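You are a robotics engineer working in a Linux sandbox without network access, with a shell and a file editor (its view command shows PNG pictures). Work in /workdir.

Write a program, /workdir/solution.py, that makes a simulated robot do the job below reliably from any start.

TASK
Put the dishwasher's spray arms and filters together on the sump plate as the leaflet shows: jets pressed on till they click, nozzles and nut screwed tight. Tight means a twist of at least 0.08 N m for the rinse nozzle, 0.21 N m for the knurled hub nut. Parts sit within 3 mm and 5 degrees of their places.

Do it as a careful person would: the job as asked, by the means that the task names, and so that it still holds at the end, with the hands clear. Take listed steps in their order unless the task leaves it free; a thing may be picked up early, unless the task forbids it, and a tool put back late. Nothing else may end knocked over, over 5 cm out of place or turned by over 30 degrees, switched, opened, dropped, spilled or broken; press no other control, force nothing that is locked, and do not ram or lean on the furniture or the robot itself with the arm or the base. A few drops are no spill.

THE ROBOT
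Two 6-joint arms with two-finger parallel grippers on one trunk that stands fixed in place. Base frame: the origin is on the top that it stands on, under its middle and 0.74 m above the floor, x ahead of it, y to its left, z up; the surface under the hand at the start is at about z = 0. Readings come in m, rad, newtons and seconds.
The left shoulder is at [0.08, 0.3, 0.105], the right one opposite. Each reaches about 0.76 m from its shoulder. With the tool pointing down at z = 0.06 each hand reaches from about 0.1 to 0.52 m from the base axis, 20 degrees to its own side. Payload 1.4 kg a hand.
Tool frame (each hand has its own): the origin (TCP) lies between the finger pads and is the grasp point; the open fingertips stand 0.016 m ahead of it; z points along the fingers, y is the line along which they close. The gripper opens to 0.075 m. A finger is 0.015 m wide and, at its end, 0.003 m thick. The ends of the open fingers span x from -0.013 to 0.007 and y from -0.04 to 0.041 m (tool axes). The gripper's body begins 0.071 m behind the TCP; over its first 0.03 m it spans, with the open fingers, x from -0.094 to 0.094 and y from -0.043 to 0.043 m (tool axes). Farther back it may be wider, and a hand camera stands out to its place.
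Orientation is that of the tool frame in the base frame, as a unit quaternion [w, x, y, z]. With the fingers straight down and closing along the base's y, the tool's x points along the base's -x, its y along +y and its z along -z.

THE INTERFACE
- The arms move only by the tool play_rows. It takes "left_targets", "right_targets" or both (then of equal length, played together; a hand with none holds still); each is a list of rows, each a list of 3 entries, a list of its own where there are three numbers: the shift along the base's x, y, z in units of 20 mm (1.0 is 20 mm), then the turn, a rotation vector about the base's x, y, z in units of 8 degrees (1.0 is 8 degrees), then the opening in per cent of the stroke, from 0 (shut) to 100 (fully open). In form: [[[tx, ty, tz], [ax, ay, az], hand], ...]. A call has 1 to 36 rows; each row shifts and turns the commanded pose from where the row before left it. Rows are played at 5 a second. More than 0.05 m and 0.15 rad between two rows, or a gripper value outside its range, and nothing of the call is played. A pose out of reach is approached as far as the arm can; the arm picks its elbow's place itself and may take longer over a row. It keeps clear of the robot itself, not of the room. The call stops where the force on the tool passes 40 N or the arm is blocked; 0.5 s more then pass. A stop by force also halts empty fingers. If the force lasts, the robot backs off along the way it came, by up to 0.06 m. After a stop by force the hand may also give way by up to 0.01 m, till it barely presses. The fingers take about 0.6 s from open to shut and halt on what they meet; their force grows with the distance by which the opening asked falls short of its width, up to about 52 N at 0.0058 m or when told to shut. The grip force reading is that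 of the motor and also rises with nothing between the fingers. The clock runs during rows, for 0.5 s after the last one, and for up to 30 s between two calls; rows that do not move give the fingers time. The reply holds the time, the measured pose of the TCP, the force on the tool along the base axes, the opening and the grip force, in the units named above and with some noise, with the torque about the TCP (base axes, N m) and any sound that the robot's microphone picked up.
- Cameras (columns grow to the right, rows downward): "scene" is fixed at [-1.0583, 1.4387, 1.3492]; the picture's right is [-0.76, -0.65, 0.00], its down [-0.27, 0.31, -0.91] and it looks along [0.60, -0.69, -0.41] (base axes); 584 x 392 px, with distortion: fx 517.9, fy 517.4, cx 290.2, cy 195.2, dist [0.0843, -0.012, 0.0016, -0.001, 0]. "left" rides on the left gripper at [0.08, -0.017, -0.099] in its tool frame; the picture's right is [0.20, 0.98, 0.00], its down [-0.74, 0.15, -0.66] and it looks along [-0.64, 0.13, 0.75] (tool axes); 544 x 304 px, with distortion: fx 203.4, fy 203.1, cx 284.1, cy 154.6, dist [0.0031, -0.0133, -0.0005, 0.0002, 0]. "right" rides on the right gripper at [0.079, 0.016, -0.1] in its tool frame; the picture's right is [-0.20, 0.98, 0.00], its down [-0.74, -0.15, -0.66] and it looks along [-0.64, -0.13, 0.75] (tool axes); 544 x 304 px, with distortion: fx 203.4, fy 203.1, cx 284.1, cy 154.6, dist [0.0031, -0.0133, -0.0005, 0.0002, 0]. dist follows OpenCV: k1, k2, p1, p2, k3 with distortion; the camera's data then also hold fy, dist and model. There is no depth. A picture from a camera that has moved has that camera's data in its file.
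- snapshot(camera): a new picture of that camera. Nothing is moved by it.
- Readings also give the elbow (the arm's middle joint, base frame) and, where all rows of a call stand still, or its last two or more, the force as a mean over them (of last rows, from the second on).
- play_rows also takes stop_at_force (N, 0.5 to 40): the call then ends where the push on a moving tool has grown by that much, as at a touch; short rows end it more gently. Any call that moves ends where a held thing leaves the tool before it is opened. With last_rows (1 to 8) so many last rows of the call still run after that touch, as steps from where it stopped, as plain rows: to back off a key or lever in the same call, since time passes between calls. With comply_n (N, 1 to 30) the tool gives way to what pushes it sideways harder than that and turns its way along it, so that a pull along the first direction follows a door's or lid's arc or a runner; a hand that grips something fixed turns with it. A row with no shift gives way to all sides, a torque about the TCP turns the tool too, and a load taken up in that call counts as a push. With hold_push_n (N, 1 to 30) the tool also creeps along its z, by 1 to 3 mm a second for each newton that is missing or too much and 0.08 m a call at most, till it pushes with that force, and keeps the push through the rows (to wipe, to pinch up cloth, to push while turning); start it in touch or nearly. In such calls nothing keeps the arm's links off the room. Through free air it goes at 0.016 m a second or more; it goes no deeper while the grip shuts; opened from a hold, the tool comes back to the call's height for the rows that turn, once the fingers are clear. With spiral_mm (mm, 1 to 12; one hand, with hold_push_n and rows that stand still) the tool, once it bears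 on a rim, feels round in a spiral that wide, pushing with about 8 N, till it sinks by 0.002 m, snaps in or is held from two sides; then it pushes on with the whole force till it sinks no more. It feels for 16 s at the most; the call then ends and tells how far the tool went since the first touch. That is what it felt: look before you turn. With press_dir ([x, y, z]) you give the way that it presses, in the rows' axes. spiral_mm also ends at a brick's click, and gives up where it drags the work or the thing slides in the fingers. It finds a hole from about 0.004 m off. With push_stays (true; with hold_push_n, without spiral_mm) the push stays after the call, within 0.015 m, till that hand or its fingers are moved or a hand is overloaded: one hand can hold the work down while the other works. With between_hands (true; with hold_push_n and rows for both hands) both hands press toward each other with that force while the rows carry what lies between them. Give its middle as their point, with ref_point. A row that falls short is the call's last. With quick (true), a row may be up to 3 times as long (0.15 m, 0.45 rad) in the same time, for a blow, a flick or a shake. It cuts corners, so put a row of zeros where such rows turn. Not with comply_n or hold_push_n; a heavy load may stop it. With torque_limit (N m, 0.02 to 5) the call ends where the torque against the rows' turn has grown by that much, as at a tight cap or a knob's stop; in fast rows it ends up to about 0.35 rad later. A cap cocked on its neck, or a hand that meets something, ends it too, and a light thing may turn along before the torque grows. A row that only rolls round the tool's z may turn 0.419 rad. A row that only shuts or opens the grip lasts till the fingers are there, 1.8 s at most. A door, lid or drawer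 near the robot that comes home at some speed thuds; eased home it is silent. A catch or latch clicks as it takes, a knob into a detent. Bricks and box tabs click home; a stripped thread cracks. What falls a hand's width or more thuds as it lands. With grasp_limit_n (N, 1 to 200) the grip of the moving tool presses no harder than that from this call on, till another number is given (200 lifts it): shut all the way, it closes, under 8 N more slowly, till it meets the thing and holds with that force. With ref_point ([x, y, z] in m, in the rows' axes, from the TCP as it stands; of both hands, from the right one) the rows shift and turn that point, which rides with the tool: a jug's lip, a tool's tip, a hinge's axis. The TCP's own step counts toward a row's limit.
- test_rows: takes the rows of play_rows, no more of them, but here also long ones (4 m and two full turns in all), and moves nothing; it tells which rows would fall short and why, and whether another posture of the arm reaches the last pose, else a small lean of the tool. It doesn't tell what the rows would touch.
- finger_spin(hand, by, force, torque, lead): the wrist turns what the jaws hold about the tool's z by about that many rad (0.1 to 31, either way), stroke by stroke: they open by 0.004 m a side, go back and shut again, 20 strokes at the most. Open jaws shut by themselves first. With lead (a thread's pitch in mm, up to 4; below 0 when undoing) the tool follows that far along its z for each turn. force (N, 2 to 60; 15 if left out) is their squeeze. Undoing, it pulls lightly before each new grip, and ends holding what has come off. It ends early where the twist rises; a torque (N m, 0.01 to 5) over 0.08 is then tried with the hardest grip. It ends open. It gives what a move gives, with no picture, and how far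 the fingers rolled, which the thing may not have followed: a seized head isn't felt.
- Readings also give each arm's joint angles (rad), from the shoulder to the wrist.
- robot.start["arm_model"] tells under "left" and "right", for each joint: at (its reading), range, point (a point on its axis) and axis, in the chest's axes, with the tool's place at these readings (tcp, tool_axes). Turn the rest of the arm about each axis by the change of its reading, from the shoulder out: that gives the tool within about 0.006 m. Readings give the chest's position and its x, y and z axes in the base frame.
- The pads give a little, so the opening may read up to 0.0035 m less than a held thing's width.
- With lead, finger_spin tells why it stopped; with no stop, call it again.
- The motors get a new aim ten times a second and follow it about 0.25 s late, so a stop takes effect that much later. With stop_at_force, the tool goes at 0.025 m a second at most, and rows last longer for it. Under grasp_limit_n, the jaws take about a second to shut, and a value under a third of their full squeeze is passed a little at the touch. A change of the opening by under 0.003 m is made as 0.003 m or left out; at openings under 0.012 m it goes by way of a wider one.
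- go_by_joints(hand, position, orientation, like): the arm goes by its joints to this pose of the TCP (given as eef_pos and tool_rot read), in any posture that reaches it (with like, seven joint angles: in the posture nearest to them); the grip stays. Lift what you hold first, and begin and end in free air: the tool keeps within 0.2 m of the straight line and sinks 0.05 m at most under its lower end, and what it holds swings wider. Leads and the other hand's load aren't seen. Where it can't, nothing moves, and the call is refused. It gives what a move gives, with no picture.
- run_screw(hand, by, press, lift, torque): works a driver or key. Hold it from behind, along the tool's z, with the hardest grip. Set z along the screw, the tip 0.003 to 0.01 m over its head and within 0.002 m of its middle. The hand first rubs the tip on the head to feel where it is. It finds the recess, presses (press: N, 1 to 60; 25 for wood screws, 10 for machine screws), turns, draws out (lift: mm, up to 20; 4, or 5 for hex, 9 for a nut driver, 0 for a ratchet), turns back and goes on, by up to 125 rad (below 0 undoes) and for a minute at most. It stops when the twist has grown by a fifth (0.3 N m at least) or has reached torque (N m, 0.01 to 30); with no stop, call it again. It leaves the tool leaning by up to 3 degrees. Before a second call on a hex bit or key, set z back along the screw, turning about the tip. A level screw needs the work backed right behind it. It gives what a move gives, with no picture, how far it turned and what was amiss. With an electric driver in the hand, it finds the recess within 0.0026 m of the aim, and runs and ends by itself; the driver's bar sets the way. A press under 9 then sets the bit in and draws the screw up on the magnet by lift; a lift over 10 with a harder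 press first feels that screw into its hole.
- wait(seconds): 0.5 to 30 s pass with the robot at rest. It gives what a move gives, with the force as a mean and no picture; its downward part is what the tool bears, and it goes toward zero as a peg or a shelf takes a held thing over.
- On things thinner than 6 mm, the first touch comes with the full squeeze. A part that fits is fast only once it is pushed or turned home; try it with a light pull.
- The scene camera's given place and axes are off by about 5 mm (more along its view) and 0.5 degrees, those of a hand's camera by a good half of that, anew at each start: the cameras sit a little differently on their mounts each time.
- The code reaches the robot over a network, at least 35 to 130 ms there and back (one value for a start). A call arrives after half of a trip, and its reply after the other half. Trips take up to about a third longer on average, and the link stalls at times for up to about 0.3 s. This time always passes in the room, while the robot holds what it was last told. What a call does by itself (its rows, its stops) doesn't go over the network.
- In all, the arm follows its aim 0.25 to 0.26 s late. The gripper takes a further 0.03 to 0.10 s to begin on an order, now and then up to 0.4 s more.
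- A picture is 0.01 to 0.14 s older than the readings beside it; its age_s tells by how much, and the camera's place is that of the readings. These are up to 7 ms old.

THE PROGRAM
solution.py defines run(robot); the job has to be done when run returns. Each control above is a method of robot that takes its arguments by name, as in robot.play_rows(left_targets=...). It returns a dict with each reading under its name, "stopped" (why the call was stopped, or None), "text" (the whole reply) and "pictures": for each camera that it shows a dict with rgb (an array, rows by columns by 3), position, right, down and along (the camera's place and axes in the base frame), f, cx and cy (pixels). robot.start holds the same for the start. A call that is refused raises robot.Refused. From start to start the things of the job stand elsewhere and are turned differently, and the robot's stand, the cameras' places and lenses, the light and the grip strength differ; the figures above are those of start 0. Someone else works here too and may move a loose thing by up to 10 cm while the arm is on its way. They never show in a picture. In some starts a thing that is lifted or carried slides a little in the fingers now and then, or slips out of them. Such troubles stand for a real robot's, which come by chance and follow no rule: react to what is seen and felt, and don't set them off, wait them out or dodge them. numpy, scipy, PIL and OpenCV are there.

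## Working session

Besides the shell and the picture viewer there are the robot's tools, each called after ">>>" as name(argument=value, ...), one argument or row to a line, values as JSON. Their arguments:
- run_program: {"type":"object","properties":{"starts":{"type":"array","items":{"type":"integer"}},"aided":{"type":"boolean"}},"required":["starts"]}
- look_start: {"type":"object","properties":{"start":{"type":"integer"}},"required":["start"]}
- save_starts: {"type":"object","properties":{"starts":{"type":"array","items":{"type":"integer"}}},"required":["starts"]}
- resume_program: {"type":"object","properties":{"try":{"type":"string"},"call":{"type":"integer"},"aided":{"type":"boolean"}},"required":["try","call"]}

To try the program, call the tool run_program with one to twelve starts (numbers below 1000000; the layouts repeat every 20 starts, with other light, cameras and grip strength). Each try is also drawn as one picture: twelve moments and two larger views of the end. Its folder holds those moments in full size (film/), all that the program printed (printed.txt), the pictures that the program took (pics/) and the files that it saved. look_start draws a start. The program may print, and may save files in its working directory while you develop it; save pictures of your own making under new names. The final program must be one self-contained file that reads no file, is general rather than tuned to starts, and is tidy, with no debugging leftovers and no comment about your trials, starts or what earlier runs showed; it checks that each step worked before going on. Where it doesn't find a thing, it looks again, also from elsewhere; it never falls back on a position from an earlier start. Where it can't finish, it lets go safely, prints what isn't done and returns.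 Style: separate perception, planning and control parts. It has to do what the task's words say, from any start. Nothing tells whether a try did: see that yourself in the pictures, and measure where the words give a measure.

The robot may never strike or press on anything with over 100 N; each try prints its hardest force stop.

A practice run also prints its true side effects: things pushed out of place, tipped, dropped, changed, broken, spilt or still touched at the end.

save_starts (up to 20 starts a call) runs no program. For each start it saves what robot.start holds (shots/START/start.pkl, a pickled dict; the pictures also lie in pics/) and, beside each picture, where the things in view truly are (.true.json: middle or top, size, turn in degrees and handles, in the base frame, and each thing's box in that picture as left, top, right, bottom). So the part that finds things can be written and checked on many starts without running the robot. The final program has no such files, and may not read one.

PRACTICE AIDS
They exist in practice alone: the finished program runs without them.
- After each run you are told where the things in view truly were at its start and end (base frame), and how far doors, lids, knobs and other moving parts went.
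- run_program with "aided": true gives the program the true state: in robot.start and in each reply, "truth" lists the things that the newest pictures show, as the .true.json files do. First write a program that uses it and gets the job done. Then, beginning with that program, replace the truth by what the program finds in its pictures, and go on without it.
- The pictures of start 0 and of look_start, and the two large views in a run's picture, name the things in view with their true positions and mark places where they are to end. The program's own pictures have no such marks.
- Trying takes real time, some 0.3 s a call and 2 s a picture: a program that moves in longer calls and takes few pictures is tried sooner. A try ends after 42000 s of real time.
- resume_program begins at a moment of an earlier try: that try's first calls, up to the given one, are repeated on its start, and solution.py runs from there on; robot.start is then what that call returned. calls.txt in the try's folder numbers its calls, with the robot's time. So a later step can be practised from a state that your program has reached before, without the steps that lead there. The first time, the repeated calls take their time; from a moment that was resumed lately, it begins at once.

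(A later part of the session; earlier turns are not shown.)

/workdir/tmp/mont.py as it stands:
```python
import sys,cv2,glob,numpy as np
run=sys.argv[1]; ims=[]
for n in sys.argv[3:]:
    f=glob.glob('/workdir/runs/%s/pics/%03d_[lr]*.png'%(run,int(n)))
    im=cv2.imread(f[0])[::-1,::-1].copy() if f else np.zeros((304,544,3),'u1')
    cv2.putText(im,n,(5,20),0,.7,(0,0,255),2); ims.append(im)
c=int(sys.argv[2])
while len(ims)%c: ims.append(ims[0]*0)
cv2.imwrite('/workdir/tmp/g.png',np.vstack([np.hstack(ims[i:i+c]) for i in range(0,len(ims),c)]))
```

View /workdir/tmp/g.png

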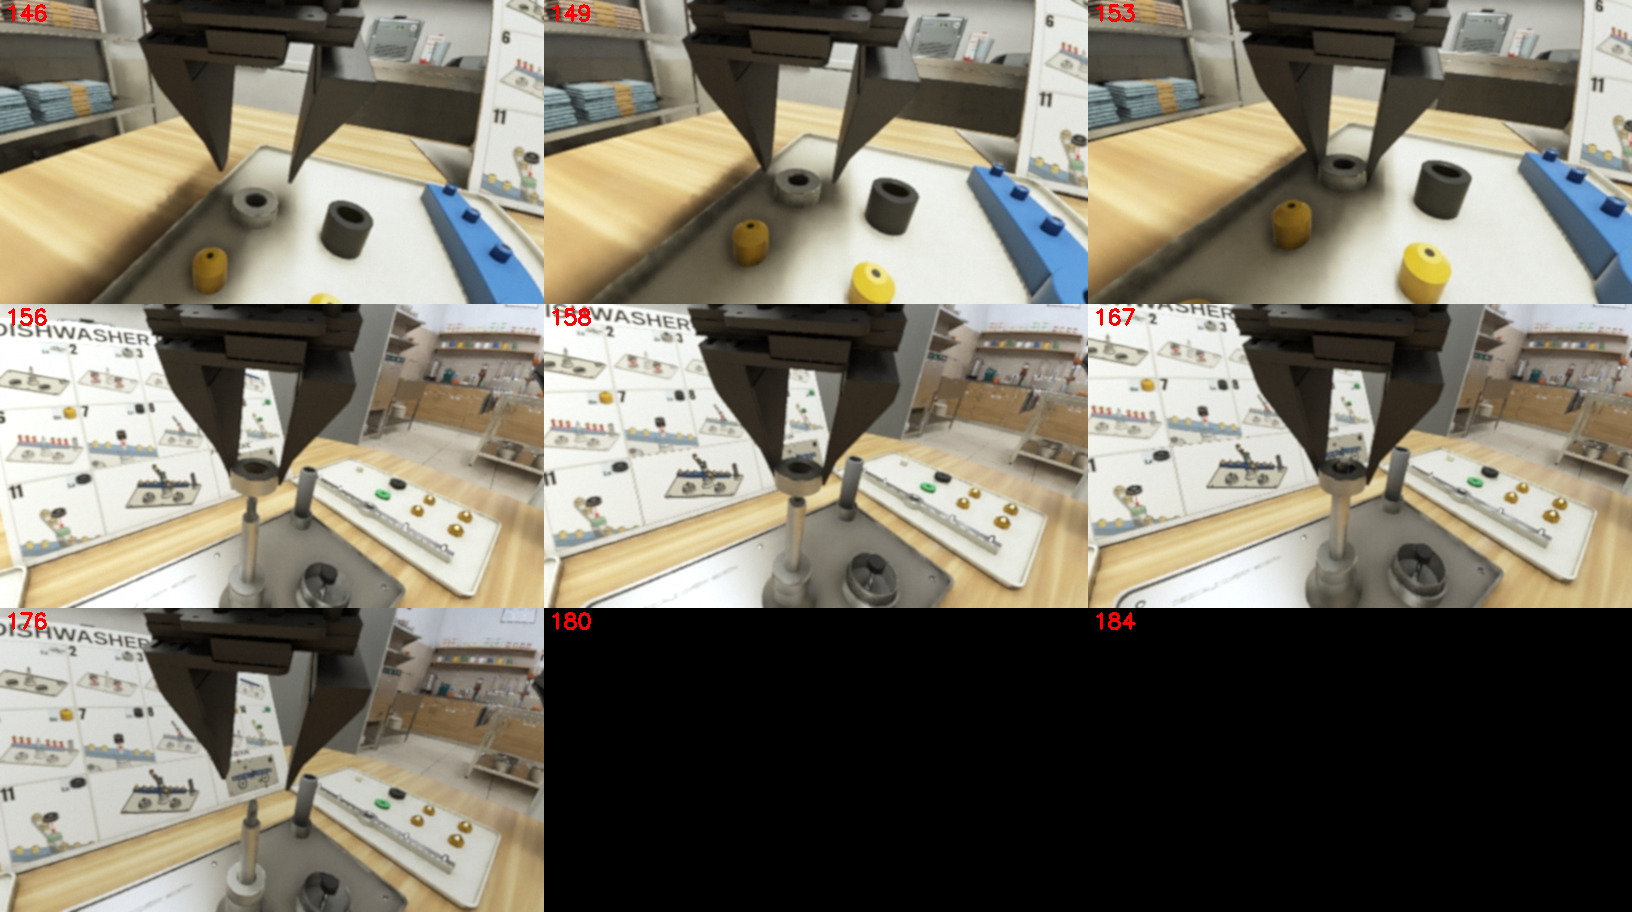

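```bash
cd /workdir/tmp; ls ../runs/051_start160/pics | grep png | sort -n | awk -F_ '$1>170 && $1<260' | tr '\n' ' '; echo; ls ../runs/051_start164/pics | grep png | sort -n | awk -F_ '$1>840 && $1<960' | tr '\n' ' '; echo; cat ../runs/051_start164/printed.txt; sed -n 120,150p ../src/60_planner.py; cat ../src/50_finder.py
```

```text
176_left.png 181_right.png 183_right.png 187_right.png 190_right.png 192_right.png 199_right.png 208_right.png 212_left.png 214_left.png 217_left.png 221_left.png 223_left.png 231_left.png 243_left.png 246_left.png 248_left.png 252_left.png 256_left.png 258_left.png 
857_left.png 866_left.png 870_right.png 872_right.png 876_right.png 879_right.png 882_right.png 884_right.png 891_right.png 893_right.png 897_right.png 899_right.png 901_right.png 903_right.png 906_right.png 908_right.png 911_right.png 914_right.png 916_right.png 920_right.png 924_right.png 929_right.png 932_right.png 934_right.png 937_right.png 942_right.png 947_right.png 953_right.png 959_right.png 
Trying again, because the wash jet is not where it was.
The rinse nozzle is tight at 0.22 N m.
The rinse nozzle is tight at 0.23 N m.
Trying again, because the rinse arm is not where it was.
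The rinse nozzle is tight at 0.19 N m.
The rinse nozzle is tight at 0.20 N m.
The knurled hub nut is tight at 0.36 N m.
Everything is fitted.
        self.shape, self.on, self.local, self.carrier = shape, on, local, carrier
        self.ledges, self.entry, self.rest, self.low = ledges, ledges[0], rest, low
        self.clear()

    def clear(self):
        self.part, self.fastened, self.turned, self.stops = None, False, 0., []

    def pose(self):
        return self.on.pose() @ self.local

    @property
    def misalignment(self):
        """How far the spray arm on this seat has to turn to point the right way."""
        return wrap(yaw_of(self.local) - yaw_of(self.part.local), np.pi)


class Plan:
    """Which hand takes a part with which grip, how it leans, and its headings when taking and when fitting it.

    To screw, the hand turns from `swing` on one side of the fitting heading to as far on the other.
    """

    def __init__(self, cost, part, side, lean, taking, fitting=None, swing=0., grip=None):
        self.cost, self.part, self.side, self.grip = cost, part, side, grip or GRIPS[part.shape]
        self.lean, self.taking, self.fitting, self.swing = lean, taking, fitting, swing

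    def resembles(self, other):
        return self.side == other.side and self.swing == other.swing and abs(self.lean - other.lean) < 8 * DEG


class Planner:


# ======================================================================== perception: finding things

class View:
    """A picture of what lies within the radius of a point, searched for shapes that rest on the floor."""

    TILE = 120.     # within so wide a square a shape's outline changes little
    LARGE = 40.     # a shape that reaches farther from its middle is sought more coarsely

    def __init__(self, picture, hand, centre, radius):
        self.scene, self.picture, self.hand, self.centre, self.radius = hand.scene, picture, hand, centre, radius
        self._camera, self._tool = (inverse(hand.base.pose()) @ frame.pose() for frame in (hand.camera, hand.tool))
        self._fingers = hand.fingers.shape

    @property
    def camera(self):
        return self.hand.base.pose() @ self._camera

    @property
    def fingers(self):
        return self._fingers, self.hand.base.pose() @ self._tool

    def shows(self, points):
        points = transform(inverse(self.camera), points)
        return self.picture.contains(self.picture.project(points)) & (length(points[..., :2]) < 1.6 * points[..., 2])

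    def _outline(self, shape, where, pivot, count):
        """Some of the edges that the shape shows at this pose, and its coloured patch, from the pivot."""
        eye = transform(inverse(where), self.camera[:3, 3])
        edges = shape.edges(eye)
        edges = edges[~shape.hides(eye, edges[:, :3] - eye)]
        edges = edges[np.linspace(0, len(edges) - 1, min(count, len(edges))).astype(int)]
        points, patch = (transform(where, each) - pivot for each in (edges[:, :3], shape.patch))
        return [each.astype(np.float32) for each in (points, edges[:, 3:] @ where[:3, :3].T, patch)]

    def _scores(self, outline, colour, places, yaws, level):
        """How well an outline matches, with its pivot at each of these places and turned by each of the yaws."""
        view = inverse(self.camera)
        turns = view[:3, :3] @ Rotation.from_rotvec(yaws[:, None] * UP).as_matrix()
        turns = np.swapaxes(turns, 1, 2).astype(np.float32)
        origins = transform(view, places)[:, None].astype(np.float32)
        points, stretches, patch = (each @ turns for each in outline)
        pixels = self.picture.project(points + origins)
        along = self.picture.project(points + origins + .2 * stretches) - pixels
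        matches = self.picture.support(pixels, along[..., ::-1] * [1, -1], level).mean(1)
        return matches * (.25 + .75 * self.picture.has_colour(self.picture.project(patch + origins), colour).mean(1))

    def _sweep(self, shape, rest, span, period, places):
        """Scores the shape at places that lie close together, in all its turns: rows of score, place and turn."""
        large, centre = span > self.LARGE, places.mean(0)
        bearings = np.arctan2(*(np.vstack([places, centre]) - self.camera[:3, 3]).T[1::-1])
        swing = (bearings[:-1] - bearings[-1]) * (not large)
        for yaw in np.arange(0, period, np.clip(5 / span, 4 * DEG, 20 * DEG)):
            outline = self._outline(shape, upright(*centre, yaw) @ rest, centre, 90 if large else 50)
            yield np.c_[self._scores(outline, shape.colour, places, swing, 1 + large), places, yaw + swing]

    def polish(self, shape, where):
        """The best pose near a rough one, at the same height and tilt."""
        outline, best = self._outline(shape, where, where[:3, 3], 150), np.r_[where[:3, 3], 0]
        span = length(outline[0][:, :2]).max()
        size = np.array([1, 1, 0, bool(shape.period or tilt_of(where) > .1) / span]) * (4 if span > self.LARGE else 1.5)
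        for level, scale in ((1, 1), (1, .6), (0, .4), (0, .2)):
            trials = best + self.scene.random.standard_normal((120, 4)) * size * scale
            scores = self._scores(outline, shape.colour, trials[:, :3], trials[:, 3], level)
            best = trials[np.argsort(-scores)[:6]].mean(0)
        return moved(where, best[:3] - where[:3, 3], best[3] * UP)

    def rate(self, shape, where, screens=(), crosswise=0.):
        """How well, from about 0 to 1, the shape matches at this pose, and how much of it can be seen there.

        Edges that run across its length can be given extra weight: any long straight edge matches the others.
        """
        sight = Sight(self.picture, self.camera, shape, where, [self.fingers, *screens])
        slopes = sight.gradients(self.picture, sight.points)[:, :3] @ (inverse(self.camera) @ where)[:3, :3]
        sight.weights *= 1 + crosswise * (slopes[:, 0] / length(slopes)) ** 2
        patch = transform(where, shape.patch)
        patch = patch[self.shows(patch) & ~self.fingers[0].hides(*Sight.rays(self.camera, self.fingers[1], patch))]
        colours = self.picture.has_colour(self.picture.project(transform(inverse(self.camera), patch)), shape.colour)
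        return sight.match(self.picture, sight.points) * min(1, .2 + colours.sum() / max(len(colours), 1)), sight.share

    def find(self, shape, count, tilt=0.):
        """The likeliest poses of the shape, if it rests at this tilt."""
        rest, period = shape.lying(tilt), 2 * np.pi if tilt else shape.period or 1e-3
        span = length(transform(rest, shape.points)[:, :2]).max()
        steps = np.arange(-self.radius, self.radius + 1, 7. if span > self.LARGE else 2.)
        places = np.stack(np.meshgrid(steps, steps, 0), -1).reshape(-1, 3)
        places = self.scene.floor(self.centre + places[length(places) <= self.radius]) * [1, 1, shape not in FLOORS]
        places = places[self.shows(places + shape.middle)]
        if shape.colour != 'grey':
            patch = transform(rest, shape.patch[::2]) * (UP if period > 2 else 1)
            pixels = self.picture.project(transform(inverse(self.camera), places[:, None] + patch))
            places = places[self.picture.has_colour(pixels, shape.colour).mean(1) > .3]
        tiles = np.floor((places - self.centre) / self.TILE + .5) @ [100, 1, 0]
        sweeps = (self._sweep(shape, rest, span, period, places[tiles == tile]) for tile in np.unique(tiles))
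        grid = np.vstack([np.zeros((0, 5))] + [rows[rows[:, 0] > .08] for sweep in sweeps for rows in sweep])
        found = []
        while len(grid) and len(found) < count:
            best = grid[grid[:, 0].argmax(), 1:]
            found.append(self.polish(shape, upright(*best) @ rest))
            turned = np.abs(wrap(grid[:, 4] - best[3], period)) * span
            grid = grid[np.maximum(length(grid[:, 1:4] - best[:3]), turned) > min(span, 16)]
        return found


def triangulate(shape, where, first, views, screens):
    """The pose that best matches all views, from one that the first view shows but for its distance and slant."""
    middle = transform(where, shape.middle)
    ray = (first.camera[:3, 3] - middle) / length(first.camera[:3, 3] - middle)
    along, size = np.outer(ray, ray), min(shape.reach + 15, 60) / 60
    mean, covariance = np.r_[10 * size * ray, 0, 0, 0], np.zeros((6, 6))
    covariance[:3, :3] = (4 ** 2 * np.eye(3) + 18 ** 2 * along) * size ** 2
    covariance[3:, 3:] = (12 ** 2 * np.eye(3) - 11 ** 2 * along) * DEG ** 2
    for level in (1 + int(size > .8), 1, 0):
        sights = [Sight(view.picture, view.camera, shape, where, [view.fingers, *screens]) for view in views]
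        for count in (600, 300, 300, 300):
            trials = first.scene.random.multivariate_normal(mean, covariance, count)

            def tried(own_points):
                points = transform(where, own_points)
                return points + trials[:, None, :3] + np.cross(trials[:, None, 3:], points - middle)

            scores = 5 * (tried(shape.points[::2])[..., 2].min(1) + 2).clip(None, 0)     # it cannot sink into the table
            for view, sight in zip(views, sights):
                every = slice(0, None, 1 + len(sight.points) // 100)
                pixels = view.picture.project(transform(inverse(view.camera), tried(sight.own_points[every])))
                scores += view.picture.support(pixels, sight.normals[every], level) @ sight.weights[every] * every.step
            best = trials[np.argsort(-scores)[:20]]
            mean, covariance = best.mean(0), np.cov(best.T) + .15 * covariance
        where = pose(place=mean[:3]) @ turned(where, middle, mean[3:])
        middle, mean, covariance = middle + mean[:3], np.zeros(6), 2 * covariance
    return where


def studs_evidence(shape, where, views, screens):
    """How clearly the views show the studs of a spray arm, or the knob of a cup, at this pose."""
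    studs = Shape('studs', shape.colour, [solid for solid in shape.solids[1:] if isinstance(solid, Round)], shape.patch)
    matches, shares = np.transpose([view.rate(studs, where, [(shape, where), *screens]) for view in views])
    return matches @ shares / (shares.sum() + .2)


def right_way_up(shape, where, views, screens):
    """The pose, or that pose turned over: the two faces of a spray arm or a cup differ only by the studs."""
    if shape not in (*SPRAY_ARMS, CUP) or abs(where[2, 2]) < .5:
        return where
    over = where @ turned(np.eye(4), shape.solids[0].points().mean(0), [np.pi, 0, 0])
    down, up = sorted((where, over), key=lambda each: each[2, 2])
    return up if studs_evidence(shape, up, views, screens) > .06 else down


def overlaps(shape, where, other, there, depth=.5):
    """Whether two shapes at these poses would reach into each other by more than the depth."""
    if length(where[:3, 3] - there[:3, 3]) > np.hypot(shape.reach, shape.height) + np.hypot(other.reach, other.height):
        return False
    if length(transform(where, shape.middle) - transform(there, other.middle)) < 8:
        return True
    inner = transform(inverse(there) @ where, np.vstack([shape.points * [.8, .8, 1], shape.patch]))
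    outer = transform(inverse(where) @ there, np.vstack([other.points * [.8, .8, 1], other.patch]))
    return min(other.distance(inner).min(), shape.distance(outer).min()) < -depth


def anchor(view, thing, unmoved):
    """Finds the plate or a tray in one picture, and by it the camera's place. Returns whether it is sure.

    A thing that is unmoved since the other hand saw it also tells how the two arms stand to each other.
    """
    scene, hand, shape = view.scene, view.hand, thing.shape
    others = [(other.shape, other.pose()) for other in scene.things if other.shape in FLOORS and other is not thing]
    poses = [where for where in view.find(shape, 10)
             if not any(overlaps(shape, where, *other) for other in others)]
    before, deviation, results = scene.remember(), spread((12, 12, .1), (.05, .05, 4)), []
    for where in sorted(poses, key=lambda where: -np.prod(view.rate(shape, where)))[:6]:
        miss = untwist(inverse(thing.pose()) @ where)
        if unmoved and length(miss[:2]) < 45 and abs(miss[5]) < 8 * DEG:
            scene.constrain(thing, hand.camera, deviation + spread((0, 0, 99), (99, 99, 0)), miss)
        else:
            scene.stand(thing, where, deviation, hand.camera)
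        for attempts in (2, 1):
            scene.observe(view.picture, hand, attempts)
        if thing.fit > .43 and thing.seen > .55:
            results.append((thing.fit * np.sqrt(thing.seen), scene.remember()))
        scene.recall(before)
    if results:
        scene.recall(max(results, key=lambda result: result[0])[1])
    return bool(results)


class Find:
    """A pose that a shape may have, rated over all the views that show it. It stands on the floor, or has fallen."""

    def __init__(self, shape, where, views, screens, fallen):
        self.shape, self.fallen, sightings = shape, fallen, []
        for view in views:
            if view.shows(transform(where, shape.patch)).any():
                there = view.polish(shape, where)
                match, share = view.rate(shape, there, screens, crosswise=6 * (shape in SPRAY_ARMS))
                nearness = min(1, 330 / length(view.camera[:3, 3] - there[:3, 3]))
                sightings.append((match, (share * nearness) ** 2, there, view.hand))
        evidence = sum(weight for _, weight, *_ in sightings)
        self.rating = sum(match * weight for match, weight, *_ in sightings) / (evidence + .5) * (.85 if fallen else 1)
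        *_, self.pose, self.hand = max(sightings, key=lambda each: each[0] * each[1], default=(where, None))

    def is_within(self, shape, where):
        """Whether it reaches into something else, as the leaflet's drawings of the parts do."""
        return shape.distance(transform(inverse(where) @ self.pose, [self.shape.middle]))[0] < self.shape.reach / 10

    def enter(self, scene, thing):
        turn = min(15, 200 / self.shape.reach) * bool(self.shape.period)
        deviation = spread(2.5, 4) if self.fallen else spread((2.5, 2.5, .3), (.1, .1, turn + .01))
        scene.stand(thing, self.pose, deviation, self.hand.base)


def standing_finds(views, shape, count, known):
    """Where the shape may stand upright, clear of the known shapes and poses."""
    poses = []
    for where in (where for view in views for where in view.find(shape, count + 5)):
        again = any(length(where[:3, 3] - there[:3, 3]) < 6 and
                    abs(wrap(yaw_of(where) - yaw_of(there), shape.period or 1e-3)) * shape.reach < 6 for there in poses)
        if not again and not any(overlaps(shape, where, *other) for other in known):
            poses.append(where)
    return [Find(shape, where, views, known, False) for where in poses]


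def fallen_finds(views, shape, count, known):
    """Where the shape may lie at any tilt, clear of the known shapes but for small ones that it would push aside."""
    finds, obstacles = [], [(other, there) for other, there in known if other.reach > shape.reach / 4]
    for view, tilt in product(views, resting_tilts(shape)):
        poses = sorted(view.find(shape, count + 7, tilt), key=lambda where: -np.prod(view.rate(shape, where, known)))
        for where in (triangulate(shape, where, view, views, known) for where in poses[:count + 2]):
            if not any(overlaps(shape, where, *other, 4) for other in obstacles):
                finds.append(Find(shape, where, views, known, True))
    return finds


def identify(scene, views, things, may_have_fallen, least_rating):
    """Enters into the scene those of the missing things that the views show, each at a place of its own."""
    known = [(thing.shape, thing.pose()) for thing in scene.things if thing.shape is not TRAY]
    shapes, finds, places = [thing.shape for thing in things], [], {}
    for shape in dict.fromkeys(shapes):
        finds += standing_finds(views, shape, shapes.count(shape), known)
        finds += fallen_finds(views, shape, shapes.count(shape), known) if may_have_fallen else []
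    finds = [find for find in finds if not any(find.is_within(*fixture) for fixture in scene.fixtures)]
    for find in sorted(finds, key=lambda find: -find.rating):
        best = next((best for best in places if overlaps(find.shape, find.pose, best.shape, best.pose)), find)
        places.setdefault(best, {}).setdefault(find.shape, find)
    places = list(places.values())
    ratings = np.array([[place[shape].rating if shape in place else 0 for place in places] for shape in shapes])
    for row, column in zip(*linear_sum_assignment(ratings, maximize=True)):
        if ratings[row, column] > least_rating:
            find = places[column][shapes[row]]
            if may_have_fallen:
                find.pose = right_way_up(find.shape, find.pose, views, known)
            find.enter(scene, things[row])
```

```bash
cd /workdir/tmp; python3 mont.py 051_start160 3 181 187 190 192 199 208; cp g.png g1.png; python3 mont.py 051_start164 3 866 879 882 884 891 893 897 899 901 903 906 908
```

```text
(no output)
```

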